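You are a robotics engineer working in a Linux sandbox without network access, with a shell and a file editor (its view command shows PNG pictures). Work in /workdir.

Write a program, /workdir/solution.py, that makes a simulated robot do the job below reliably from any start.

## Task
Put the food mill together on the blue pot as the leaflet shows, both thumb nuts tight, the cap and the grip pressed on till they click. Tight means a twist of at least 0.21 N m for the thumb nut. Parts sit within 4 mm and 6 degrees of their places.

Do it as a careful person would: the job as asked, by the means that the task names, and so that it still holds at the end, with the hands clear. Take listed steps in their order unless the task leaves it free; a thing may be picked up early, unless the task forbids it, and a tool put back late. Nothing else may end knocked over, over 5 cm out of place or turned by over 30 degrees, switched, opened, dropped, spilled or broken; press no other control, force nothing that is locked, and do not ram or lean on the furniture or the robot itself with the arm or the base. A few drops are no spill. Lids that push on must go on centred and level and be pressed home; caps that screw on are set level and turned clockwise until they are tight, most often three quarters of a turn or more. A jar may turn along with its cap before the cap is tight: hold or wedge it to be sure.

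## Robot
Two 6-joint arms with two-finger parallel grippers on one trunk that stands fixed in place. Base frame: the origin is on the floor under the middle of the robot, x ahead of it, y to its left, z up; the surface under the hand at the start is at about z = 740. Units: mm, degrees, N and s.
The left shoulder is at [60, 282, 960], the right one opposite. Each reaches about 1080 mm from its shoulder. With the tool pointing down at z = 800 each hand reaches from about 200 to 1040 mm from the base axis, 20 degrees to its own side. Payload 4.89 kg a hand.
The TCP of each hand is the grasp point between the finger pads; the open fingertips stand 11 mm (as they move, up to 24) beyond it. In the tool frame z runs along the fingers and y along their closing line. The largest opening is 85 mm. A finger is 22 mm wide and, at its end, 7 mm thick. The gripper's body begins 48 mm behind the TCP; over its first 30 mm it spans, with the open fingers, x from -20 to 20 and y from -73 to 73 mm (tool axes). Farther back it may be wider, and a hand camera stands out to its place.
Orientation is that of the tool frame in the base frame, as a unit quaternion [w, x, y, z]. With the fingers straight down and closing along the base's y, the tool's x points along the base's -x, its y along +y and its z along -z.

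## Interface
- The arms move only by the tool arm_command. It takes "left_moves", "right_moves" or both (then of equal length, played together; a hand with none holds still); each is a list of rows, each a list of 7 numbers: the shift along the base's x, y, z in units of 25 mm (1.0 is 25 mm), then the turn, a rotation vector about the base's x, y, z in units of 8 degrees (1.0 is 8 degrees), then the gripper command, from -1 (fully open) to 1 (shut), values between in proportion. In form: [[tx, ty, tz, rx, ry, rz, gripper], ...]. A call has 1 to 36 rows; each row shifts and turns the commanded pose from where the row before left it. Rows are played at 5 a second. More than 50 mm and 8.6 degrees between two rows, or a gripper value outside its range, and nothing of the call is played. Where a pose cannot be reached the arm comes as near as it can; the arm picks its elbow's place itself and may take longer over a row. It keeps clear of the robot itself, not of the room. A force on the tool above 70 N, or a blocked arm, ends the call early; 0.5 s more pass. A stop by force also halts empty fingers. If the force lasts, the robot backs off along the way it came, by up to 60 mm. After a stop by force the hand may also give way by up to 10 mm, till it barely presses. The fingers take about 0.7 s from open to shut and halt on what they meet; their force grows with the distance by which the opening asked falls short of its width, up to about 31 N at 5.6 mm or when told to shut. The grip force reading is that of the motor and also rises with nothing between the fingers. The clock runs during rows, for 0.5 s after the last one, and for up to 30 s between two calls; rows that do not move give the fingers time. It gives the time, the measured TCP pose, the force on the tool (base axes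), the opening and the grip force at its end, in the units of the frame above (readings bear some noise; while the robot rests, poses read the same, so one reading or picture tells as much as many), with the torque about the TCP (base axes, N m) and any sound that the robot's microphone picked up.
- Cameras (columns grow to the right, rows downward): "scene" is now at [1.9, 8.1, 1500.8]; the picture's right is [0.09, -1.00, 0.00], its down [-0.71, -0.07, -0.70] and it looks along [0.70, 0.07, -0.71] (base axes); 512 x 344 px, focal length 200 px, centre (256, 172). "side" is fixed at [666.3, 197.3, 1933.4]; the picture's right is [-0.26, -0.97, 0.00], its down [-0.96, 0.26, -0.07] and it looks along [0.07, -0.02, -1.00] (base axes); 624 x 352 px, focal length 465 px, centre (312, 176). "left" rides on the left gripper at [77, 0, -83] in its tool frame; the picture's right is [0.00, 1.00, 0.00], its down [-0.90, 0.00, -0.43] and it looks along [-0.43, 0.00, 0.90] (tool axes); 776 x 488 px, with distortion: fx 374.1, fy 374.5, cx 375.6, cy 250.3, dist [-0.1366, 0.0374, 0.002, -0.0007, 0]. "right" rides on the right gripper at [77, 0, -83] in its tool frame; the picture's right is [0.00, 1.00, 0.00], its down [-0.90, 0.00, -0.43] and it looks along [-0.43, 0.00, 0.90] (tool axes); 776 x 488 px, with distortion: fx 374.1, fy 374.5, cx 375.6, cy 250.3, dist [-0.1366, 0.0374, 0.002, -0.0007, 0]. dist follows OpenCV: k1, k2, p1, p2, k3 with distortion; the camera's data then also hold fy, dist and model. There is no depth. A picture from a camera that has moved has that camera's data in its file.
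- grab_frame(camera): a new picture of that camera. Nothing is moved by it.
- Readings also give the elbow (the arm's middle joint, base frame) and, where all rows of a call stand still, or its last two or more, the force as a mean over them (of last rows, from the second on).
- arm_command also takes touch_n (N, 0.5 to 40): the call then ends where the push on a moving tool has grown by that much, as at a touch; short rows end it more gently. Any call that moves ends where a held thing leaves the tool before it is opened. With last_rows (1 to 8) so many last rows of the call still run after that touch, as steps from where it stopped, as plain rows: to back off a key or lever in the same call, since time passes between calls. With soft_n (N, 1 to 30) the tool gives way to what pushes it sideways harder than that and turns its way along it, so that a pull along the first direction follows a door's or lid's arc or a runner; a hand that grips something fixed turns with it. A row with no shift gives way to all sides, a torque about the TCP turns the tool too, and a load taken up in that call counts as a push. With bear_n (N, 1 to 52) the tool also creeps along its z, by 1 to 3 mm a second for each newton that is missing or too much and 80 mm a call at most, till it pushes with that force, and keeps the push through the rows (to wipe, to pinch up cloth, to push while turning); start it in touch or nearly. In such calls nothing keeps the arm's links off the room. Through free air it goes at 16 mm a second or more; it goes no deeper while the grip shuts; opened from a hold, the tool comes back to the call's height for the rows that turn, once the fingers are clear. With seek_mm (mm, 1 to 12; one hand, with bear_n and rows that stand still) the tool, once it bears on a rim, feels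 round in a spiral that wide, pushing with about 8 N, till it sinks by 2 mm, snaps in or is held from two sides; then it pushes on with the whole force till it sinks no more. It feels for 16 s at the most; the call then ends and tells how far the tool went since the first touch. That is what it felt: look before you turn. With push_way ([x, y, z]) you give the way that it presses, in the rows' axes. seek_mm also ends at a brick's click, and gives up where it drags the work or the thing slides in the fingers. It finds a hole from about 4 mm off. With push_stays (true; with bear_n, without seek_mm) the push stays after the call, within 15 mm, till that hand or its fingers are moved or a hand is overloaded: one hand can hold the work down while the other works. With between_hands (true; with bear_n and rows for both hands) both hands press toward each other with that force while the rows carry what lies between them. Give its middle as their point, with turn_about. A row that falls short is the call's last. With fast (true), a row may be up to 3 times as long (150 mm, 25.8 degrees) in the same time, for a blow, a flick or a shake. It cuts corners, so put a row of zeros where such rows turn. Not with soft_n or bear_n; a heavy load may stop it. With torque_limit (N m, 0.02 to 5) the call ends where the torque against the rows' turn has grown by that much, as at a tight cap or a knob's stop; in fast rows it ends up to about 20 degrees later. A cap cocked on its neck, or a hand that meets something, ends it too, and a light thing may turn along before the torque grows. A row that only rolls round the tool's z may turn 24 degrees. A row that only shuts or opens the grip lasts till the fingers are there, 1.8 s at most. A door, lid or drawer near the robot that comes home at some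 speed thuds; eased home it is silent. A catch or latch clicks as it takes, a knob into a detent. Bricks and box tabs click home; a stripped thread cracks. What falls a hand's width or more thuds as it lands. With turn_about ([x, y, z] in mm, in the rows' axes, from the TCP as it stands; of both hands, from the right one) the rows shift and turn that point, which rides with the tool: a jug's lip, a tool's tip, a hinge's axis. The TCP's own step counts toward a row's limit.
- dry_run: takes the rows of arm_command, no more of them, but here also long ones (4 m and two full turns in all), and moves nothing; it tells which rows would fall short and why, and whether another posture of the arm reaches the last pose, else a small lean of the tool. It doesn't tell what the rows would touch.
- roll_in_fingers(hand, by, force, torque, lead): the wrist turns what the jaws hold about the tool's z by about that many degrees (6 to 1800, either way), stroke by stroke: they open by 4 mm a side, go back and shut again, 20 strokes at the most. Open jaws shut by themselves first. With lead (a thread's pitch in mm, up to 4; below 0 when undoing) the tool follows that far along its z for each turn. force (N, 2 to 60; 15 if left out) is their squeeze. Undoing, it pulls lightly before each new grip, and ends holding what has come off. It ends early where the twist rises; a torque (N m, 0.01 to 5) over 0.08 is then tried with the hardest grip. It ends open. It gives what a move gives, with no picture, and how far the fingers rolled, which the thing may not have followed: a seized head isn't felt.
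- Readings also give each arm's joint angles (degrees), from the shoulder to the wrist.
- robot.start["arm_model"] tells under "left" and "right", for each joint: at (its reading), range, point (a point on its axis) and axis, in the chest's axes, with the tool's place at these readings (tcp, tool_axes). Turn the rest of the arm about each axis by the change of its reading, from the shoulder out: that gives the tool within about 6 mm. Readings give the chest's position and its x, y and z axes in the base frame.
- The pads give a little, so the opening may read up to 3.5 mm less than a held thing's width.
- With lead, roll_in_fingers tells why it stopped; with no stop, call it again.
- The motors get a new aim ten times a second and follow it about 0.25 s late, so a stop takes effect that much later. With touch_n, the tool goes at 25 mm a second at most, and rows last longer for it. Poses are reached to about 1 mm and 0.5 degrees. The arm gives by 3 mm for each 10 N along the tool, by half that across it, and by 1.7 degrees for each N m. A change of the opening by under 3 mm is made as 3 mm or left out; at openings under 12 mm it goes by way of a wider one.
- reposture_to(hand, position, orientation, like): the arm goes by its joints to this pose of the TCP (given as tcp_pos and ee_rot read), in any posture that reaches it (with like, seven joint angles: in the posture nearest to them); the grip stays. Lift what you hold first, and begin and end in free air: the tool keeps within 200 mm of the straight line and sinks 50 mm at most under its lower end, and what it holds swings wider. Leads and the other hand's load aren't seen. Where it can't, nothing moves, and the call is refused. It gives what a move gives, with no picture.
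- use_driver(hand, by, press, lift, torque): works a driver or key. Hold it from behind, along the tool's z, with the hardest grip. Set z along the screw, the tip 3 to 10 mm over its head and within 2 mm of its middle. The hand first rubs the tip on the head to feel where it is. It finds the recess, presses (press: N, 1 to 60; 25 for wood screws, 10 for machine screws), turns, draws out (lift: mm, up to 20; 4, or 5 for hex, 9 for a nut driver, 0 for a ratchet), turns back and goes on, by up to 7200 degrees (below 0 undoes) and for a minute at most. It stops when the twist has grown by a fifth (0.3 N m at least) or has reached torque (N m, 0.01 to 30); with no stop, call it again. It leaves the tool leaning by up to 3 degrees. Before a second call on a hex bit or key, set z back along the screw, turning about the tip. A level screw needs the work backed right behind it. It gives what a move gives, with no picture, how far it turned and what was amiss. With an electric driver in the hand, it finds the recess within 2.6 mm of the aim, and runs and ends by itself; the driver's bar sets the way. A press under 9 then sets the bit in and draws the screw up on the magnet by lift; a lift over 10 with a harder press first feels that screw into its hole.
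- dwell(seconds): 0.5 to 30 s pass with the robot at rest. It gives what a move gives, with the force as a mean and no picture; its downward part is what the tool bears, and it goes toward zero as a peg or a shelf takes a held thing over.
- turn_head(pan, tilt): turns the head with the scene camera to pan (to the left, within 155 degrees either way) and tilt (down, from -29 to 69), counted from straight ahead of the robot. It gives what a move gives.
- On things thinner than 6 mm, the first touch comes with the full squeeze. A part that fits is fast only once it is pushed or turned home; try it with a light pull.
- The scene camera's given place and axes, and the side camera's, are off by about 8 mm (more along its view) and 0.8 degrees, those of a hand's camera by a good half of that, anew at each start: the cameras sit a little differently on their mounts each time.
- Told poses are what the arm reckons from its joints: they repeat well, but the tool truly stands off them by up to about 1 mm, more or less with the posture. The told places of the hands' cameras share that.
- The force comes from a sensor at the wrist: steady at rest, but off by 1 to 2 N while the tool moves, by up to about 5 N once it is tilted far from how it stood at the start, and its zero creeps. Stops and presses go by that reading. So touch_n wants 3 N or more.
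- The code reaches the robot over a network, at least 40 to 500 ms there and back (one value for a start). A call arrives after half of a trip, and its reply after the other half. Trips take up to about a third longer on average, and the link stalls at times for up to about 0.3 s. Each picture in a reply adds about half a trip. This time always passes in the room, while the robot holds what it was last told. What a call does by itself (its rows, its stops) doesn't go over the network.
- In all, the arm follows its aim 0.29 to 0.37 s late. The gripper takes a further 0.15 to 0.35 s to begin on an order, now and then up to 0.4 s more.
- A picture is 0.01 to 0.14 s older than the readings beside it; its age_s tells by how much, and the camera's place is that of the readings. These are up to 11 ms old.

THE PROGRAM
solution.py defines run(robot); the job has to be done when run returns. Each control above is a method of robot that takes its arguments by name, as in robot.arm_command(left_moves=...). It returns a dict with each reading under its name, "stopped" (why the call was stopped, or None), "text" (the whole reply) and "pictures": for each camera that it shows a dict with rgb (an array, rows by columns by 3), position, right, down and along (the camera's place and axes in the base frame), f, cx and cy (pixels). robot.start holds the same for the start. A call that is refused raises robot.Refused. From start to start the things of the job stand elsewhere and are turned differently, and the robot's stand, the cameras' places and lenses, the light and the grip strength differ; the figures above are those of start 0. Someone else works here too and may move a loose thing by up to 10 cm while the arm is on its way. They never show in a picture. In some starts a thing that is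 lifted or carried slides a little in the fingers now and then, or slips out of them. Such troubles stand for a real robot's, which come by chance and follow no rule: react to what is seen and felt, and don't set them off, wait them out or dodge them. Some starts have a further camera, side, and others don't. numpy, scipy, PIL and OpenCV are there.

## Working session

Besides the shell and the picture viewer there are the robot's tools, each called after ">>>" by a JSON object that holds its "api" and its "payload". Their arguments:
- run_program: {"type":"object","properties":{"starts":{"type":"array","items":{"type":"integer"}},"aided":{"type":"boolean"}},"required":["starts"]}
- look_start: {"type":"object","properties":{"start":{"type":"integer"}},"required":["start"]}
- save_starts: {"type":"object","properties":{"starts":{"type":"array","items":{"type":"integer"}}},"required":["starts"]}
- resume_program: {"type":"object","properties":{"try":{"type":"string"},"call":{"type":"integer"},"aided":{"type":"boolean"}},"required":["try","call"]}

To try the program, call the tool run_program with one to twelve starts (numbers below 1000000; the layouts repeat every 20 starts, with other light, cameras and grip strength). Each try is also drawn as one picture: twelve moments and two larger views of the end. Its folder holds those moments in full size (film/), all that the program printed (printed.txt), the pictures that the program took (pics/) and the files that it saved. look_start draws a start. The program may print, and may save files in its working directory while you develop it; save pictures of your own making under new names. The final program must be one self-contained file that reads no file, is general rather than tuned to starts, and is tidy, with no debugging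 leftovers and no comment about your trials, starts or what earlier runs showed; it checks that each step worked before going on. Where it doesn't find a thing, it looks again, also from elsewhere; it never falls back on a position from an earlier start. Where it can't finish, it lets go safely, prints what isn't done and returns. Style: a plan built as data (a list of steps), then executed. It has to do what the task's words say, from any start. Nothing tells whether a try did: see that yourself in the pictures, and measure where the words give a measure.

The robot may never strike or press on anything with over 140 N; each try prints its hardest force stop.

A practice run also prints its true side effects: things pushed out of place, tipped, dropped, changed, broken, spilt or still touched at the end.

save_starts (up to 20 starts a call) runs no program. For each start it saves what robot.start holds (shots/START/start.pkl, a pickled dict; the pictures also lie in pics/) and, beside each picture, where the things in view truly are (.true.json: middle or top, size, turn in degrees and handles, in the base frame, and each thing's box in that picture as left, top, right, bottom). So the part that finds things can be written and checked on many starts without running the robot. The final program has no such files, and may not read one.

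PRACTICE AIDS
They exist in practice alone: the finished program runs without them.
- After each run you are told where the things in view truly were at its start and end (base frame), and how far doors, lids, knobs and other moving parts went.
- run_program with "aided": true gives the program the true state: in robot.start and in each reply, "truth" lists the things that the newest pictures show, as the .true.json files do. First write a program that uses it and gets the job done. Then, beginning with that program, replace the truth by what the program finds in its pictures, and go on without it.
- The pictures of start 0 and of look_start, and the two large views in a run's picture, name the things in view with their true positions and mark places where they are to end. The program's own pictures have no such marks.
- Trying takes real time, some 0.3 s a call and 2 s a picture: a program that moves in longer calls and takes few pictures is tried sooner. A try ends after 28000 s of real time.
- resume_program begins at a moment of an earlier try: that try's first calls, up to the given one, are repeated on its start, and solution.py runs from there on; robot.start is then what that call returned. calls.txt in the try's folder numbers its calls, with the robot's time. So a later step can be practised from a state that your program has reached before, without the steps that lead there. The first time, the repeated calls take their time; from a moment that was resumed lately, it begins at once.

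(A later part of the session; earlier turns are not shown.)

```bash
cd /workdir; cat src/30_fit.py src/40_find.py
```

```text
# ----------------------------------------------------------------------------------------------
# Fitting shapes to the edges in pictures
# ----------------------------------------------------------------------------------------------

def picture_pose(picture):
    pose = shift(*picture["position"])
    axes = np.array([picture["right"], picture["down"], picture["along"]], float).T
    pose[:3, :3] = Rotation.from_matrix(axes).as_matrix()
    return pose


def edge_field(image):
    """The relative contrast at each pixel as a complex number, whose angle is twice the direction
    across the edge, so that a step from dark to light and one from light to dark are alike."""
    slope = cv2.Sobel(image, -1, 1, 0) + 1j * cv2.Sobel(image, -1, 0, 1)
    return (slope ** 2).sum(-1) / (8 * (cv2.blur(image.mean(-1), (5, 5)) + 30)) ** 2


class View:
    """A picture from a hand's camera, with the pose of the tool and its opening at the time."""

    def __init__(self, picture, hand, width):
        self.hand, self.width = hand, width
        self.tool = picture_pose(picture) @ inv(TOLD_MOUNT)
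        self.image = cv2.GaussianBlur(picture["rgb"].astype(np.float32), (0, 0), 0.7)
        self.focal = np.array([picture["f"], picture.get("fy", picture["f"])])
        self.centre = np.array([picture["cx"], picture["cy"]])
        self.lens = picture.get("dist", np.zeros(5))
        self.open = np.ones(self.image.shape[:2], np.uint8)
        for solid in hand_solids(width):
            hull = cv2.convexHull(self.pixels(apply(self.tool, solid.surface(10))).astype(np.int32))
            cv2.fillConvexPoly(self.open, hull, 0)
        self.open = cv2.erode(self.open, np.ones((7, 7), np.uint8), borderValue=0)

    @property
    def pose(self):
        return self.tool @ self.hand.mount

    @property
    def eye(self):
        return self.pose[:3, 3]

    def pixels(self, points):
        local = apply(inv(self.pose), points)
        depth = np.maximum(local[..., 2], 1.0)
        x, y = np.clip(local[..., 0] / depth, -2, 2), np.clip(local[..., 1] / depth, -2, 2)
        k1, k2, p1, p2, k3 = self.lens
        r2 = x * x + y * y
        scale = 1 + r2 * (k1 + r2 * (k2 + r2 * k3))
        bent = np.stack([x * scale + 2 * p1 * x * y + p2 * (r2 + 2 * x * x),
                         y * scale + 2 * p2 * x * y + p1 * (r2 + 2 * y * y)], -1)
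        return bent * self.focal + self.centre

    def framed(self, pixels):
        return np.all((pixels > 3) & (pixels < np.array(self.image.shape[1::-1]) - 4), -1)

    def unhidden(self, pixels):
        """Which pixels lie in the picture and beside the hand?"""
        return self.sample(self.open, pixels, cv2.INTER_NEAREST) > 0

    def colours(self, pixels):
        return self.sample(self.image, pixels, cv2.INTER_CUBIC)

    def ridges(self):
        """The picture's edges, thinned and evened out, as complex numbers (see `edge_field`)."""
        edges = edge_field(self.image)
        edges /= cv2.dilate(np.abs(edges), np.ones((5, 5))) + 0.04 ** 2
        return np.pad(ndimage.gaussian_filter(edges[1:-1, 1:-1], 0.8), 1)

    def shades(self, points):
        red, green, blue = np.moveaxis(np.log(self.colours(self.pixels(points)).clip(0) + 8), -1, 0)
        return np.stack([red - green, blue - green, green], -1)

    def tints(self, points):
        """The shades at points against the wood's, which is the warmest colour around."""
        way = self.pose[:3, 2]
        around = np.mgrid[-200:201:10, -200:201:10, 0:1].reshape(3, -1).T
        around = around + self.eye + way * (TABLE - self.eye[2]) / way[2]
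        shades = self.shades(around[self.unhidden(self.pixels(around))])
        warmth = shades[:, 0] - shades[:, 1]
        return self.shades(points) - np.median(shades[warmth >= np.percentile(warmth, 60)], 0)

    @staticmethod
    def sample(image, pixels, method):
        grid = np.asarray(pixels if pixels.ndim == 3 else pixels[None], np.float32)
        values = cv2.remap(image, grid, None, method, borderMode=cv2.BORDER_REPLICATE)
        return values if pixels.ndim == 3 else values[0]


def edges_seen(solids, pose, eye, step):
    """The points, tangents and weights of a shape's edges that show from an eye, in its frame."""
    curves = []
    for solid in solids:
        if solid.drawn:
            points, tangents, weights = solid.edges(apply(inv(pose @ solid.at), eye), step)
            curves.append((apply(solid.at, points), tangents @ solid.at[:3, :3].T, weights))
    points, tangents, weights = stack(curves)
    keep = weights > 0
    keep[keep] = ~blocked(solids, pose, apply(pose, points[keep]), eye)
    return points[keep], tangents[keep], weights[keep]


class Trace:
    """The visible edge points of a shape in one view. `screens` are what else may hide them."""

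    def __init__(self, solids, pose, view, screens=()):
        middle = apply(pose, surface(solids[:1], 50).mean(0))
        step = 3.0 * np.linalg.norm(view.eye - middle) / view.focal[0]
        points, tangents, weights = edges_seen(solids, pose, view.eye, step)
        keep = view.framed(view.pixels(apply(pose, points)))
        for others, place in screens:
            keep[keep] = ~blocked(others, place, apply(pose, points[keep]), view.eye)
        self.view = view
        self.points, self.tangents, self.weights = points[keep], tangents[keep], weights[keep]

    def project(self, pose):
        """The edge points' pixels and the directions across the edges there."""
        points = apply(pose, self.points)
        pixels = self.view.pixels(points)
        along = unit(self.view.pixels(points + 0.1 * self.tangents @ pose[:3, :3].T) - pixels)
        return pixels, along[:, ::-1] * [1, -1]

    def score(self, poses):
        """For each of many poses near the first one: the weight of the points that lie along edges."""
        some = np.s_[::1 + len(self.points) // 250]
        across = self.project(poses[0])[1][some] @ [1, -1j]
        points = self.points[some] @ poses[:, :3, :3].transpose(0, 2, 1) + poses[:, None, :3, 3]
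        column, row = np.moveaxis(np.rint(self.view.pixels(points)).astype(int), -1, 0)
        height, width = self.view.ridges.shape
        edges = self.view.ridges[row.clip(0, height - 1), column.clip(0, width - 1)]
        return (edges @ (self.weights[some] * across ** 2)).real * some.step

    def match(self, pose, reach):
        """For each point: how far across the picture's edge lies, in pixels, and how clear it is."""
        pixels, across = self.project(pose)
        if not len(pixels):
            return np.zeros(0), np.zeros(0), across
        taps = np.arange(-reach - 1.5, reach + 1.6, 0.5)
        strip = self.view.colours(pixels[:, None] + taps[None, :, None] * across[:, None])
        level = strip.mean((1, 2))[:, None] + 30.0
        slope = np.linalg.norm(strip[:, 2:] - strip[:, :-2], axis=2) / level
        left, middle, right = slope[:, :-2], slope[:, 1:-1], slope[:, 2:]
        peak = (middle >= left) & (middle > right)
        merit = peak * np.sqrt(middle) * np.exp(-0.5 * (taps[2:-2] / reach) ** 2)
        best = np.arange(len(pixels)), merit.argmax(1)
        bend = np.minimum(left[best] - 2 * middle[best] + right[best], -1e-6)
        miss = taps[2:-2][best[1]] + 0.25 * (left[best] - right[best]) / bend
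        clear = np.clip((middle[best] - 0.02) / 0.10, 0, 1) * peak[best]
        return np.where(peak[best], miss, 0.0), clear, across

    def equations(self, pose, reach):
        """Weighted rows of the fit: the pull of a shift of each point, and what it misses."""
        miss, clear, across = self.match(pose, reach)
        points = apply(pose, self.points)
        pixels = self.view.pixels(points)
        pull = np.stack([((self.view.pixels(points + 0.1 * axis) - pixels) * across).sum(1) / 0.1
                         for axis in np.eye(3)], 1)
        weight = np.sqrt(self.weights * clear) / (1 + (miss / (0.3 * reach)) ** 2)
        return points, pull * weight[:, None], miss * weight

    def support(self, pose, within=1.2):
        """The weight of the points that lie on an edge of the picture, and that of all."""
        miss, clear, _ = self.match(pose, 2.0)
        return np.array([(self.weights * clear * (np.abs(miss) < within)).sum(), self.weights.sum()])


def traces_of(solids, pose, views, screens):
    return [Trace(solids, pose, view, [(hand_solids(view.width), view.tool), *screens])
            for view in views]


def levers(points, pull, pivot, axes=np.eye(3)):
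    """How the misses answer a shift along `axes` and a turn about them at `pivot`."""
    return np.c_[pull @ axes, np.radians(np.cross(points - pivot, pull)) @ axes]


def search(traces, pose, slack, about):
    """Tries many steps from a pose, in units of the slack, and closes in on the best."""
    dice, total = np.random.default_rng(0), sum(trace.weights.sum() for trace in traces) + 5.0
    best = np.zeros((1, 6))
    for spread in (1.0, 0.3, 0.1, 0.05):
        strides = dice.normal(size=(900, 6)) * np.where(dice.random((900, 6)) < 0.15, 1.0, spread)
        steps = np.vstack([best, np.repeat(best, 900 // len(best), 0) + strides * (slack > 0)])
        moves = np.tile(np.eye(4), (len(steps), 1, 1))
        moves[:, :3, 3] = (steps * slack)[:, :3]
        moves[:, :3, :3] = Rotation.from_rotvec((steps * slack)[:, 3:], degrees=True).as_matrix()
        poses = about @ moves @ inv(about) @ pose
        order = np.argsort(0.004 * (steps ** 2).sum(1) - sum(trace.score(poses) for trace in traces) / total)
        best = steps[order[:12]]
    return poses[order[0]], best[0]


def fit(solids, pose, views, slack, screens=(), about=None):
    """Pulls a shape onto its edges. `slack` is how far it may be off along and about the axes of
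    the frame `about`. Returns the pose and the share of its edges that the pictures bear out."""
    about = shift(*pose[:3, 3]) if about is None else about
    axes, pivot, slack = about[:3, :3], about[:3, 3], np.asarray(slack, float)
    pose, moved = search(traces_of(solids, pose, views, screens), pose, slack, about)
    traces = traces_of(solids, pose, views, screens)
    for reach in (3, 3, 2, 2, 1.5, 1.5):
        rows = [trace.equations(pose, reach) for trace in traces]
        lever = np.vstack([levers(points, pull, pivot, axes) for points, pull, _ in rows]) * slack
        miss = np.concatenate([row[2] for row in rows])
        step = np.linalg.solve(lever.T @ lever + np.eye(6), lever.T @ miss - moved)
        moved = moved + step
        pose = about @ shift(*(step * slack)[:3]) @ turn(*(step * slack)[3:]) @ inv(about) @ pose
    good, total = sum(trace.support(pose) for trace in traces)
    return pose, good / (total + 5.0)


def seat_camera(hand, views):
    """A first calibration, from the outline of the open fingers: they are dark in every view."""
    brightest = np.max([view.image[..., 0] for view in views], 0)
    dark = brightest < 0.55 * np.median(brightest)
    outside = ndimage.distance_transform_edt(~dark) - ndimage.distance_transform_edt(dark)
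    outline = apply(views[0].tool, surface(pad_outline(4), 1.0))

    def misses(step):
        hand.mount = TOLD_MOUNT @ shift(*step)
        return ndimage.map_coordinates(outside, views[0].pixels(outline).T[::-1], order=1, mode="nearest")

    step = np.zeros(3)
    for scale in (8.0, 3.0, 1.5):
        step = least_squares(misses, step, loss="cauchy", f_scale=scale).x
    hand.mount = TOLD_MOUNT @ shift(*step)


def calibrate(hands, views, things, reaches):
    """Finds how the cameras truly sit on the hands, from the fingers and from things that stand
    on the table. The things' places are refined along with that."""
    slack = np.array([(5, 5, 7, 0.5, 0.5, 0.5)] * len(hands) + [(5, 5, 0, 0, 0, 5)] * len(things))
    for reach in reaches:
        traces = [(None, Trace(pad_outline(30), view.tool, view)) for view in views]
        for thing in things:
            screens = thing.screens(things, thing.pose)
            traces += [(thing, trace) for trace in traces_of(thing.solids, thing.pose, views, screens)]
        for _ in range(3):
            normal, target = np.eye(slack.size), np.zeros(slack.size)
            target[:6 * len(hands)] = np.ravel([offset(hand.mount, TOLD_MOUNT) / slack[0] for hand in hands])
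            for thing, trace in traces:
                view = trace.view
                points, pull, miss = trace.equations(thing.pose if thing else view.tool, reach)
                lever = np.zeros((len(points), *slack.shape))
                lever[:, hands.index(view.hand)] = -levers(points, pull, view.eye, view.tool[:3, :3])
                if thing:
                    lever[:, len(hands) + things.index(thing)] = levers(points, pull, thing.pose[:3, 3])
                lever = (lever * slack).reshape(len(points), slack.size)
                share = 1 / max(1, len(points) / 150) if thing else len(hands) / len(views)
                normal += share * lever.T @ lever
                target += share * lever.T @ miss
            steps = np.linalg.solve(normal, target).reshape(-1, 6) * slack
            for hand, step in zip(hands, steps):
                hand.mount = nudged(hand.mount, step)
            for thing, step in zip(things, steps[len(hands):]):
                thing.pose = nudged(thing.pose, step)


# ----------------------------------------------------------------------------------------------
# Finding things on the table
# ----------------------------------------------------------------------------------------------

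RESTS = {       # how a thing can lie, the likeliest way first: how far it leans, and to which of its sides
    "sweeper": [(0, 0), (115.3, 7)], "spring": [(0, 0), (90, 0)], "collar": [(0, 0), (90, 0)],
    "bar": [(0, 0), (90, 90), (177.2, 0)], "nut": [(0, 0), (180, 0), (90, 0), (44.5, 0)],
    "crank": [(0, 0), (90, 87), (90, -87), (165.6, 180)], "cap": [(0, 0), (90, 0), (180, 0)],
    "grip": [(83.7, 0), (0, 0), (180, 0)],
}
SYMMETRY = {"pot": 180, "bar": 180, "bowl": 360, "sweeper": 360, "crank": 360}
STEEL, RED = (-0.21, 0.35, 0.1), (0.66, 0.26, -0.78)
TINTS = {       # against the table's wood: the logarithms of red / green, blue / green and green
    "crank": RED, "cap": RED, "nut": (-0.21, 0.37, -0.7), "grip": (0.1, -0.12, -0.18),
    "collar": (-0.2, 0.34, 0.38), "spring": (-0.16, 0.32, -0.27), "bowl": (-0.18, 0.33, -0.34),
}
ON_TABLE = (6, 6, 0, 0, 0, 6)       # the slack of a thing that is known to rest on the table
SURE = 0.3                          # the merit from which a thing counts as found


class Thing:
    """A thing in the room. Its pose is None at first; while it is `lost`, that is where it last was."""

    def __init__(self, name):
        self.name, self.kind = name, name.split()[-1]
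        self.solids = SHAPES[self.kind]
        self.cloud = surface(self.solids, 5.0)
        self.size = np.linalg.norm(self.cloud, axis=1).max()
        self.span = np.ptp(self.cloud, axis=0)[:2].min()
        self.middle = (self.cloud.min(0) + self.cloud.max(0)) / 2
        tilts = [turn(y=angle) @ turn(z=-side) for angle, side in RESTS.get(self.kind, [(0, 0)])]
        self.rests = [raised(tilt, TABLE - self.foot(tilt)) for tilt in tilts]
        self.pose, self.lost = None, True

    def foot(self, pose):
        """The height of the thing's lowest point at a pose."""
        return apply(pose, self.cloud)[:, 2].min()

    def yaws(self, rest, step):
        """The turns about the vertical that make a difference to the thing as it rests."""
        return np.arange(0, SYMMETRY.get(self.kind, 360 if 10 < lean(rest) < 170 else 1), step)

    def others(self, things):
        return [other for other in things if other is not self and other.pose is not None]

    def screens(self, things, pose):
        """What of the other things might hide this one at a pose."""
        return [(other.solids, other.pose) for other in self.others(things)
                if apart(other.pose, pose) < self.size + 2.5 * other.size]

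    def tint(self, pose, views, screens):
        """The colour that the views show where the thing would be, well inside its outline."""
        tints = []
        for view in views:
            points = apply(pose, self.cloud[::1 + len(self.cloud) // 300])
            for solids, place in [(self.solids, pose), *screens]:
                points = points[~blocked(solids, place, points, view.eye)]
            if len(points) > 10:
                points = 0.75 * points + 0.25 * points.mean(0)
                seen = view.unhidden(view.pixels(points))
                tints += [np.median(view.tints(points[seen]), 0)] if seen.sum() > 10 else []
        return np.median(tints, 0) if tints else np.ones(3)

    def sighting(self, pose, views, things):
        """Fits the thing from a guess. Returns how well it matches there, and the pose."""
        screens = self.screens(things, pose)
        pose, support = fit(self.solids, pose, views, ON_TABLE, screens)
        tint = np.array(TINTS.get(self.kind, STEEL))
        miss = (self.tint(pose, views, screens) - tint) / ([0.06, 0.06, 0.3] + 0.25 * np.abs(tint))
        return support * math.exp(-0.5 * miss @ miss), pose


class Chart:
    """The edges that views show over a patch of the table, laid out on one level after another."""

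    def __init__(self, views, low, high, cell):
        self.views, self.cell = views, cell
        axes = [np.arange(a, b, cell) for a, b in zip(low, high)]
        self.grid = np.stack(np.meshgrid(*axes, [TABLE], indexing="ij"), -1)[:, :, 0]
        self.layers = {}

    def layer(self, level):
        if level not in self.layers:
            total, count = 0.0, 0.5
            for view in self.views:
                pixels = view.pixels(self.grid + [0, 0, 2 * self.cell * level])
                edge = edge_field(view.colours(pixels))
                seen = ndimage.binary_erosion(view.unhidden(pixels))
                total, count = total + seen * edge / (np.abs(edge) + 0.06 ** 2), count + seen
            self.layers[level] = ndimage.gaussian_filter(total / count, 0.7).astype(np.complex64)
        return self.layers[level]

    def score(self, points, tangents):
        """For each cell: how well an outline, shifted there, lies along edges."""
        total = np.zeros(self.grid.shape[:2], np.float32)
        cells = np.round((points - [0, 0, TABLE]) / self.cell / [1, 1, 2]).astype(int)
        for (i, j, level), (x, y, _) in zip(cells, tangents):
            here = np.s_[max(-i, 0):-i if i > 0 else None, max(-j, 0):-j if j > 0 else None]
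            there = np.s_[max(i, 0):i if i < 0 else None, max(j, 0):j if j < 0 else None]
            total[here] -= (self.layer(level)[there] * complex(y, -x) ** 2).real
        return total / len(cells)

    def matches(self, thing, rest, things, count):
        """The free places at which the thing's outline from above lies best along edges."""
        points, tangents, weights = edges_seen(thing.solids, rest, np.array([1.0, 2.0, 5e3]), 3.0)
        pick = np.unique(np.searchsorted(weights.cumsum(), np.arange(0.5, 100) / 100 * weights.sum()))
        poses = [turn(z=yaw) @ rest for yaw in thing.yaws(rest, math.degrees(2.5 * self.cell / thing.size))]
        best, which = np.full(self.grid.shape[:2], -1.0), 0
        for k, pose in enumerate(poses):
            score = self.score(apply(pose, points[pick]), tangents[pick] @ pose[:3, :3].T)
            best, which = np.maximum(best, score), np.where(score > best, k, which)
        peaks = np.argwhere(best == ndimage.maximum_filter(best, 5 + int(thing.size / self.cell)))
        places = (shift(*self.grid[peak][:2]) @ poses[which[peak]]
                  for peak in sorted(map(tuple, peaks), key=lambda peak: -best[peak]))
        return itertools.islice((pose for pose in places if vacant(thing, pose, things)), count)

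    def find(self, wanted, things, every_rest=False):
        """Gives each wanted thing the pose that matches best, the surest first."""
        sightings = [(*thing.sighting(pose, self.views, things), thing)
                     for thing in wanted for rest in thing.rests[:None if every_rest else 1]
                     for pose in self.matches(thing, rest, things, 8)]
        for merit, pose, thing in sorted(sightings, key=lambda sighting: -sighting[0]):
            if merit > SURE and thing.lost and vacant(thing, pose, things):
                thing.pose, thing.lost = pose, False

    def bare(self):
        """The cells in which some view shows wood."""
        return np.any([view.unhidden(view.pixels(self.grid))
                       & (np.abs(view.tints(self.grid)) < [0.09, 0.15, 0.5]).all(-1)
                       for view in self.views], 0)

    def table_sides(self, inset):
        """Lines (a, b, c), set in from the table's edges; a x + b y + c is below 0 inside of them."""
        labels, _ = ndimage.label(ndimage.binary_opening(self.bare, iterations=2))
        top = labels == np.bincount(labels[labels > 0]).argmax()
        return ConvexHull(self.grid[top][:, :2]).equations + [0, 0, inset]

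    def find_leaflet(self, leaflet):
        """The leaflet's stand is where no view shows wood, with wood before it and at its sides."""
        around = np.mgrid[-40:41, -40:41, 0:1].reshape(3, 81, 81).transpose(1, 2, 0) * self.cell
        best = 0.6
        for yaw in range(0, 360, 3):
            x, y, _ = apply(turn(z=-yaw), around).transpose(2, 0, 1)
            under = (np.abs(x) < 210) & (y > 0) & (y < 100)
            beside = (np.abs(x) < 250) & (y > -25) & (y < 100) & ~under
            kernel = beside / beside.sum() - under / under.sum()
            score = cv2.filter2D(self.bare.astype(np.float32), -1, kernel, borderType=cv2.BORDER_CONSTANT)
            if score.max() > best:
                best = score.max()
                leaflet.pose = shift(*self.grid.reshape(-1, 3)[score.argmax()]) @ turn(z=yaw)
                leaflet.lost = False


def vacant(thing, pose, things):
    """Is there no other thing over the spot where the thing would have its middle?"""
    middle = apply(pose, thing.middle)[:2]
    return all(np.linalg.norm(apply(other.pose, other.cloud)[:, :2] - middle, axis=1).min() > 6
               for other in thing.others(things) if not other.lost)
```

```bash
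cd /workdir; cat src/50_hand.py src/60_plan.py
```

```text
# ----------------------------------------------------------------------------------------------
# The arms
# ----------------------------------------------------------------------------------------------

DOWN = turn(y=180)
OPENINGS = (0.0, 8.8, 19.2, 29.2, 42.4, 64.4, OPEN)
GRIPPER_ORDERS = (1.0, 0.8, 0.55, 0.3, 0.0, -0.5, -1.0)
STRETCH = 806.0         # how far a wrist is taken from its shoulder at the most


class Setback(Exception):
    """Something did not go as planned."""


def tool_at(x, y, z, yaw=0.0):
    """The tool pointing down; with no yaw its camera is on the robot's side."""
    return shift(x, y, z) @ turn(z=yaw) @ DOWN


def between(start, end, pace, pivot=np.eye(4), long_way=False):
    """Poses from one to another, in steps that fit a row. The frame `pivot`, given in the tool's,
    goes straight, and as much of the turn as can be is made about the vertical."""
    a, b = start @ pivot, end @ pivot
    _, _, z, w = Rotation.from_matrix(b[:3, :3] @ a[:3, :3].T).as_quat()
    spin = wrap(2 * math.degrees(math.atan2(z, w)))
    spin -= math.copysign(360, spin) * long_way
    rest = offset(a, turn(z=-spin) @ b)[3:]
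    way = b[:3, 3] - a[:3, 3]
    angle = math.hypot(spin, np.linalg.norm(rest))
    length = np.linalg.norm(way) + math.radians(angle) * np.linalg.norm(pivot[:3, 3])
    count = max(1, math.ceil(max(length / pace, angle / 8)))
    return [nudged(nudged(a, np.r_[way, rest] * k / count), np.r_[0, 0, 0, 0, 0, spin * k / count])
            @ inv(pivot) for k in range(1, count + 1)]


class Hand:
    """One arm: its readings, the pose that it was last told (`aim`), its camera and its load."""

    def __init__(self, robot, name):
        self.robot, self.name = robot, name
        self.side = 1 if name == "left" else -1
        self.base = np.array([60.0, 420.0 * self.side, 960.0])
        self.home = tool_at(500, 470 * self.side, 1100)
        self.mount = TOLD_MOUNT
        self.load, self.hold = None, np.eye(4)      # the thing held, and its pose in the tool's frame
        self.read(robot.start)
        self.aim, self.opening = self.pose, OPEN

    def read(self, reply):
        w, x, y, z = reply[self.name + "_ee_rot"]
        self.pose = shift(*reply[self.name + "_tcp_pos"])
        self.pose[:3, :3] = Rotation.from_quat([x, y, z, w]).as_matrix()
        self.width = float(np.clip(reply[self.name + "_width"], 0, OPEN))
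        self.force = np.array(reply[self.name + "_wrist_force"], float)
        self.reply = reply

    def wrist(self, tools):
        """For poses of the tool: the centres of the wrist's three joints, from the tool toward
        the forearm, and the angle of the last joint."""
        right, left, ahead, place = np.moveaxis(np.asarray(tools)[..., :3, :], -1, 0)
        last = place - 242.1 * ahead
        x, y, _ = np.moveaxis(last - self.base, -1, 0)
        bearing = np.arctan2(y, x) + self.side * np.arcsin(134.2 / np.maximum(np.hypot(x, y), 135.0))
        across = np.stack([-np.sin(bearing), np.cos(bearing), 0 * bearing], -1)
        link = unit(np.cross(ahead, across))
        roll = np.degrees(np.arctan2((link * left).sum(-1), -(link * right).sum(-1)))
        middle = last - 100.0 * link
        return (last, middle, middle + 134.2 * self.side * across), roll

    def stretch(self, tools):
        return np.linalg.norm(self.wrist(tools)[0][2] - self.base, axis=-1)

    def spare(self, tools):
        """By how many mm the arm could stretch further at these poses; below 0 if it can't."""
        stretch, roll = self.stretch(tools), self.wrist(tools)[1]
        return np.min([STRETCH - stretch, stretch - 250, 10 * (165 - np.abs(roll))], 0)

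    def drawn_in(self, tools):
        """The poses, each shifted toward the shoulder as far as the arm's length demands."""
        tools = np.array(tools)
        for _ in range(3):
            arm = self.wrist(tools)[0][2] - self.base
            beyond = np.maximum(np.linalg.norm(arm, axis=-1) - STRETCH + 1, 0)
            tools[..., :2, 3] -= beyond[..., None] * unit(arm[..., :2])
        return tools

    def balls(self, tools, carried):
        """For each pose: the balls `carried`, given in the tool's frame, and those of the arm."""
        tools = np.asarray(tools)
        joints, _ = self.wrist(tools)
        forearm = [joints[2] + share * (self.base - joints[2]) for share in (0.1, 0.2, 0.3, 0.4)]
        centres = np.einsum("nij,kj->nki", tools[:, :3, :3], carried[:, :3]) + tools[:, None, :3, 3]
        centres = np.concatenate([centres, np.stack([*joints, *forearm], 1)], 1)
        return centres, np.r_[carried[:, 3], [62.0] * 3, [50.0] * 4]

    def play(self, poses, opening=None, **options):
        """Runs through the poses, a row each. Tells whether a touch that was asked for ended that."""
        self.opening = self.opening if opening is None else opening
        order = float(np.interp(self.opening, OPENINGS, GRIPPER_ORDERS))
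        for first in range(0, len(poses), 36):
            path, before = [self.aim, *poses[first:first + 36]], self.pose
            rows = [[*map(float, offset(a, b) / [25, 25, 25, 8, 8, 8]), order]
                    for a, b in zip(path, path[1:])]
            self.read(self.robot.arm_command(**{self.name + "_moves": rows}, **options))
            stopped = self.reply["stopped"]
            self.aim = nudged(self.aim, offset(before, self.pose)) if stopped or "bear_n" in options else path[-1]
            if self.load is not None and self.width < 1.0:
                raise Setback(f"the {self.load.name} slipped out of the fingers")
            if stopped and not options:
                raise Setback(stopped)
            if stopped:
                return True
        return False

    def move(self, goal, pace=40.0, **options):
        return self.play(between(self.aim, goal, pace), **options)

    def feel_to(self, goal, near=10.0):
        """Moves toward a pose until the tool meets something, slowly for the last `near` mm."""
        way = offset(goal, self.aim)
        length = np.linalg.norm(way[:3])
        if length > near + 2 and self.move(nudged(goal, way * near / length), pace=5, touch_n=5):
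            return True
        return self.move(goal, pace=1.5, touch_n=4)

    def set_fingers(self, opening):
        self.play([self.aim] * 3, opening)

    def look(self):
        """A picture. Later moves count from the pose that it was taken at."""
        view = View(self.robot.grab_frame(camera=self.name)["pictures"][self.name], self, self.width)
        self.aim = view.tool
        return view


# ----------------------------------------------------------------------------------------------
# Planning grasps, ways through the air and stops on the table
# ----------------------------------------------------------------------------------------------

class Pinch(NamedTuple):
    """Where a part can be held: on both sides of a line along its z, which stands at `x`."""
    low: float
    high: float
    width: float
    round: bool = True      # if not, the fingers have to close along the part's y
    floor: float = -1e3     # the height on the part that the fingers have to stay above
    x: float = 0.0


PINCHES = {
    "disc": [Pinch(8, 20, 12, floor=5.5)], "sweeper": [Pinch(62, 89, 10)], "spring": [Pinch(10, 28, 19)],
    "collar": [Pinch(0, 11, 28)], "bar": [Pinch(0, 10, 24, round=False)], "nut": [Pinch(6, 16, 30)],
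    "crank": [Pinch(0, 16, 24, round=False), Pinch(12, 36, 8, floor=12, x=70)],
    "cap": [Pinch(2, 15, 22)], "grip": [Pinch(30, 40, 31)],
}
RIMS = {        # a wall's radius and height where it is held, its slope, and the bearings clear of handles
    "bowl": (93.6, 70, 20, [quarter + a for quarter in range(0, 360, 90) for a in (28, 45, 62)]),
    "pot": (88, 72, 0, [half + a for half in (0, 180) for a in range(45, 136, 15)]),
}
TILTS = (0, 15, -15, 25, -25, 35, -35, 45, -45)
MARGIN = 4.0            # the least gap between a hand or its load and anything else
HOVER = shift(z=-70)    # where the tool looks from, and comes from, when it takes or leaves a thing


class Grasp(NamedTuple):
    tool: np.ndarray    # in the thing's frame
    width: float
    tilt: float

    @property
    def opening(self):
        return self.width + 20.0


class Carry(NamedTuple):
    hand: Hand
    grasp: Grasp
    goal: np.ndarray


def fingertips(pinch, tool, floors):
    """Where the fingertips best cover a pinch and stay above some planes, as a shift from `tool`."""
    places = np.mgrid[-10:11, 0:1, -12:21].reshape(3, -1).T
    line = apply(inv(tool), [(pinch.x, 0, z) for z in np.linspace(pinch.low, pinch.high, 12)])
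    inside = np.minimum(11 - np.abs(line[:, 0] - places[:, :1]), places[:, 2:] - line[:, 2])
    cover = np.clip(inside / 4, 0, 1).mean(1) * (pinch.high - pinch.low)
    corners = apply(tool, places[:, None] + [(-10, 0, 0), (10, 0, 0)])
    cover *= (corners @ floors[:, :3].T + floors[:, 3] >= 0).all((1, 2))
    best = np.argmax(cover - 0.05 * np.linalg.norm(places, axis=1))
    return places[best] if cover[best] > 2.5 else None


def pinch_grasps(thing, pinch, pose, goal, tilts):
    up, up_then = pose[2, :3], goal[2, :3]
    floors = np.array([(*up, pose[2, 3] - thing.foot(pose) - 1.9), (0, 0, 1, -pinch.floor),
                       (*up_then, goal[2, 3] - thing.foot(goal) - 1.9)])
    leaning = up if 10 < lean(pose) < 170 else up_then
    yaws = math.degrees(math.atan2(leaning[1], leaning[0])) + np.arange(0, 360, 15) if pinch.round else (0, 180)
    body, knuckles = cKDTree(thing.cloud), hand_balls(pinch.width)[hand_balls(pinch.width)[:, 3] > 9]
    for yaw, tilt in itertools.product(yaws, tilts):
        closing = turn(z=yaw)[:3, 1]
        tool = shift(pinch.x, 0, (pinch.low + pinch.high) / 2)
        tool[:3, 1], tool[:3, 2] = closing, unit(closing * (closing @ up) - up)
        tool[:3, 0] = np.cross(closing, tool[:3, 2])
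        tool = tool @ turn(y=tilt)
        tilt_then = lean(goal @ tool @ DOWN)
        if max(abs(closing @ up), abs(closing @ up_then)) < 0.2 and tilt_then < 75:
            if (tips := fingertips(pinch, tool, floors)) is not None:
                tool = tool @ shift(*tips) @ shift(z=-tip_reach(pinch.width))
                if (body.query(apply(tool, knuckles[:, :3]))[0] > knuckles[:, 3]).all():
                    yield Grasp(tool, pinch.width, max(abs(tilt), tilt_then))


def grasps_of(thing, pose=np.eye(4), goal=np.eye(4), tilts=(0,)):
    """The ways to hold a thing that lies as at `pose` and is to lie as at `goal`. The fingers
    close level, and the tool may tilt about their closing line."""
    if thing.kind in RIMS:
        radius, height, slope, bearings = RIMS[thing.kind]
        return [Grasp(turn(z=bearing - 90) @ shift(0, radius, height) @ turn(x=-slope) @ turn(z=flip)
                      @ DOWN @ shift(z=14 - tip_reach(4.0)), 4.0, 0)
                for bearing in bearings for flip in (0, 180)]
    choices = (list(pinch_grasps(thing, pinch, pose, goal, tilts)) for pinch in PINCHES[thing.kind])
    return next(filter(None, choices), [])


def load_balls(thing, hold):
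    points = apply(hold, thing.cloud[::1 + len(thing.cloud) // 250])
    return np.c_[points, np.full(len(points), 2.0 + thing.size / 40)]


class Space:
    """The room that some things, each at a pose, leave to a hand."""

    def __init__(self, standing):
        points = np.vstack([(0, 0, 0), *[apply(pose, thing.cloud) for thing, pose in standing]])
        self.tree = cKDTree(points)
        bare = np.ones((500, 600), bool)
        bare[self.cells(points)] = False
        self.bare = 4.0 * ndimage.distance_transform_edt(bare)

    @staticmethod
    def cells(points):
        return tuple(np.moveaxis(np.clip((points[..., :2] + [0, 1000]) / 4, 0, [499, 599]).astype(int), -1, 0))

    def room(self, points):
        """How far, seen from above, the nearest of the points is from the things."""
        return self.bare[self.cells(points)].min(-1)

    def gaps(self, hand, tools, carried):
        """For each pose: how near hand, load and arm come to the things, and the wrist to the table."""
        centres, radii = hand.balls(tools, carried)
        gaps = self.tree.query(centres, distance_upper_bound=120)[0] - radii
        heights = (centres[..., 2] - radii - TABLE)[:, radii > 9]
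        return np.minimum(gaps.min(1), 4 * heights.min(1))

    def comfort(self, hand, tool, grasp):
        """A merit for a grasp at a pose, below 0 if the hand can't go there and leave again."""
        way = np.array([tool, *between(tool, tool @ HOVER, 18.0)])
        spare = hand.spare(way).min()
        if spare < 0:
            return -1.0
        gap = self.gaps(hand, way, hand_balls(grasp.opening)).min() - MARGIN
        if gap < 0:
            return -1.0
        roll = abs(hand.wrist(tool)[1])
        return 100 + 2 * min(gap, 15) + min(spare, 25) - 0.8 * grasp.tilt - 0.15 * roll

    def takes(self, pose, grasps, hands):
        """The hands and grasps with which a thing at a pose can be taken, each with its merit."""
        rated = [(self.comfort(hand, pose @ grasp.tool, grasp), hand, grasp) for hand in hands for grasp in grasps]
        return sorted((take for take in rated if take[0] > 0), key=lambda take: -take[0])

    def way(self, hand, goal, pace):
        """The lowest clear path of the hand, with its load, to a pose; None if there is none."""
        carried, pivot = hand_balls(hand.opening if hand.load is None else round(hand.width)), np.eye(4)
        if hand.load is not None:
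            carried, pivot = np.vstack([carried, load_balls(hand.load, hand.hold)]), hand.hold
        ends = self.gaps(hand, [hand.aim, goal], carried)
        for margin, height, long_way in itertools.product((25, MARGIN), range(760, 1130, 40), (False, True)):
            corners = [hand.aim, *[raised(end, max(height - end[2, 3], 0)) for end in (hand.aim, goal)], goal]

            def path(step):
                return hand.drawn_in([pose for k in range(3) if k == 1 or (corners[k] != corners[k + 1]).any()
                                      for pose in between(*corners[k:k + 2], step, pivot, long_way and k == 1)])

            fine = path(12.0)
            from_ends = [np.linalg.norm(fine[:, :3, 3] - end[:3, 3], axis=1) for end in (hand.aim, goal)]
            need = np.min([gap - 3 + 0.2 * far for gap, far in zip(ends, from_ends)], 0).clip(None, margin)
            if hand.spare(fine).min() > -6 and (self.gaps(hand, fine, carried) >= need).all():
                return list(path(pace))
        return None


class Router:
    """Finds the carries that bring a thing from the table to one of its seats, by way of free
    spots. `now` is the space around it, `later` the same with the mill where it is going to be."""

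    def __init__(self, thing, hands, now, later, table, seats, height):
        self.thing, self.hands, self.now, self.later = thing, hands, now, later
        self.rests = [rest for rest in thing.rests if lean(rest) < lean(thing.pose) + 5 and not 10 < lean(rest) < 80]
        self.endings = list(self.ways_to_seat(np.array(seats), height))
        self.spots = self.free_spots(table)
        able = np.zeros(len(self.spots), bool)
        for _, carry in self.endings:
            able |= carry.hand.spare(self.spots @ carry.grasp.tool @ HOVER) > 10
        self.last_spots = self.spots[able & (self.spots[:, 2, 2] > 0.99)]
        off_centre = np.linalg.norm(self.spots[:, :2, 3] - [650, 100], axis=1)
        self.first_spots = self.spots[np.argsort(off_centre, kind="stable")][::7]

    def ways_to_seat(self, seats, height):
        """For each untilted grasp of the first hand: the best seat that it serves, with a merit."""
        hand = self.hands[0]
        for grasp in grasps_of(self.thing):
            tools = np.stack([shift(z=above) @ seats @ grasp.tool for above in (10, height)], 1)
            spare = hand.spare(tools).min(1)
            merit = np.minimum(spare, 25) - 0.2 * np.abs(hand.wrist(tools[:, 0])[1])
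            for k in sorted(np.flatnonzero(spare > 0), key=lambda k: -merit[k]):
                if self.later.gaps(hand, tools[k], hand_balls(grasp.opening)).min() > MARGIN:
                    yield merit[k], Carry(hand, grasp, seats[k])
                    break

    def free_spots(self, table):
        """Poses with the thing's feet inside the sides `table`, the roomy and near ones first."""
        thing, spots = self.thing, []
        places = np.mgrid[500:1000:25, -400:800:25].reshape(2, -1).T + thing.pose[:2, 3] % 25
        for rest, yaw in itertools.product(self.rests, range(0, 360, 30)):
            pose = turn(z=yaw) @ rest
            points = apply(pose, thing.cloud)
            feet, outline = points[points[:, 2] < TABLE + 4, :2], points[::1 + len(points) // 300, :2]
            inside = places[(places @ table[:, :2].T + (feet @ table[:, :2].T).max(0) + table[:, 2] < 0).all(1)]
            room = self.later.room(inside[:, None] + outline)
            cost = np.linalg.norm(inside - thing.pose[:2, 3], axis=1) - 4 * room.clip(0, 60)
            spots += [(c, shift(*place) @ pose) for c, place, r in zip(cost, inside, room) if r > 15]
        return np.array([pose for _, pose in sorted(spots, key=lambda spot: spot[0])]).reshape(-1, 4, 4)

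    def straight(self, pose):
        """The best single carry from a pose to a seat, or None."""
        rated = [(comfort + merit, carry) for merit, carry in self.endings if lean(pose) < 10
                 if (comfort := self.later.comfort(carry.hand, pose @ carry.grasp.tool, carry.grasp)) > 0]
        return [max(rated, key=lambda option: option[0])[1]] if rated else None

    def stops(self, pose, spots):
        """Carries from a pose, one to each of the spots that can be served."""
        takes, able = [], []
        for rest in self.rests:
            alike = np.isclose(spots[:, 2], rest[2]).all(1)
            grasps = grasps_of(self.thing, pose, rest, TILTS) if alike.any() else []
            for _, hand, grasp in self.now.takes(pose, grasps, self.hands):
                takes.append((hand, grasp))
                able.append(alike & (hand.spare(spots @ grasp.tool) > 15))
        for spot, row in zip(spots, np.transpose(able)):
            for hand, grasp in itertools.islice(itertools.compress(takes, row), 6):
                if self.now.comfort(hand, spot @ grasp.tool, grasp) > 0:
                    yield Carry(hand, grasp, spot)
                    break

    def route(self, pose, stops):
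        """The carries from a pose to a seat with so many stops, or None."""
        if stops == 0:
            return self.straight(pose)
        spots = self.last_spots if stops == 1 else self.first_spots
        for carry in itertools.islice(self.stops(pose, spots), 60):
            if rest := self.route(carry.goal, stops - 1):
                return [carry, *rest]
        return None

    def shortest(self, least_stops=0):
        routes = (self.route(self.thing.pose, stops) for stops in range(least_stops, 3) if self.endings)
        return next(filter(None, routes), None)
```

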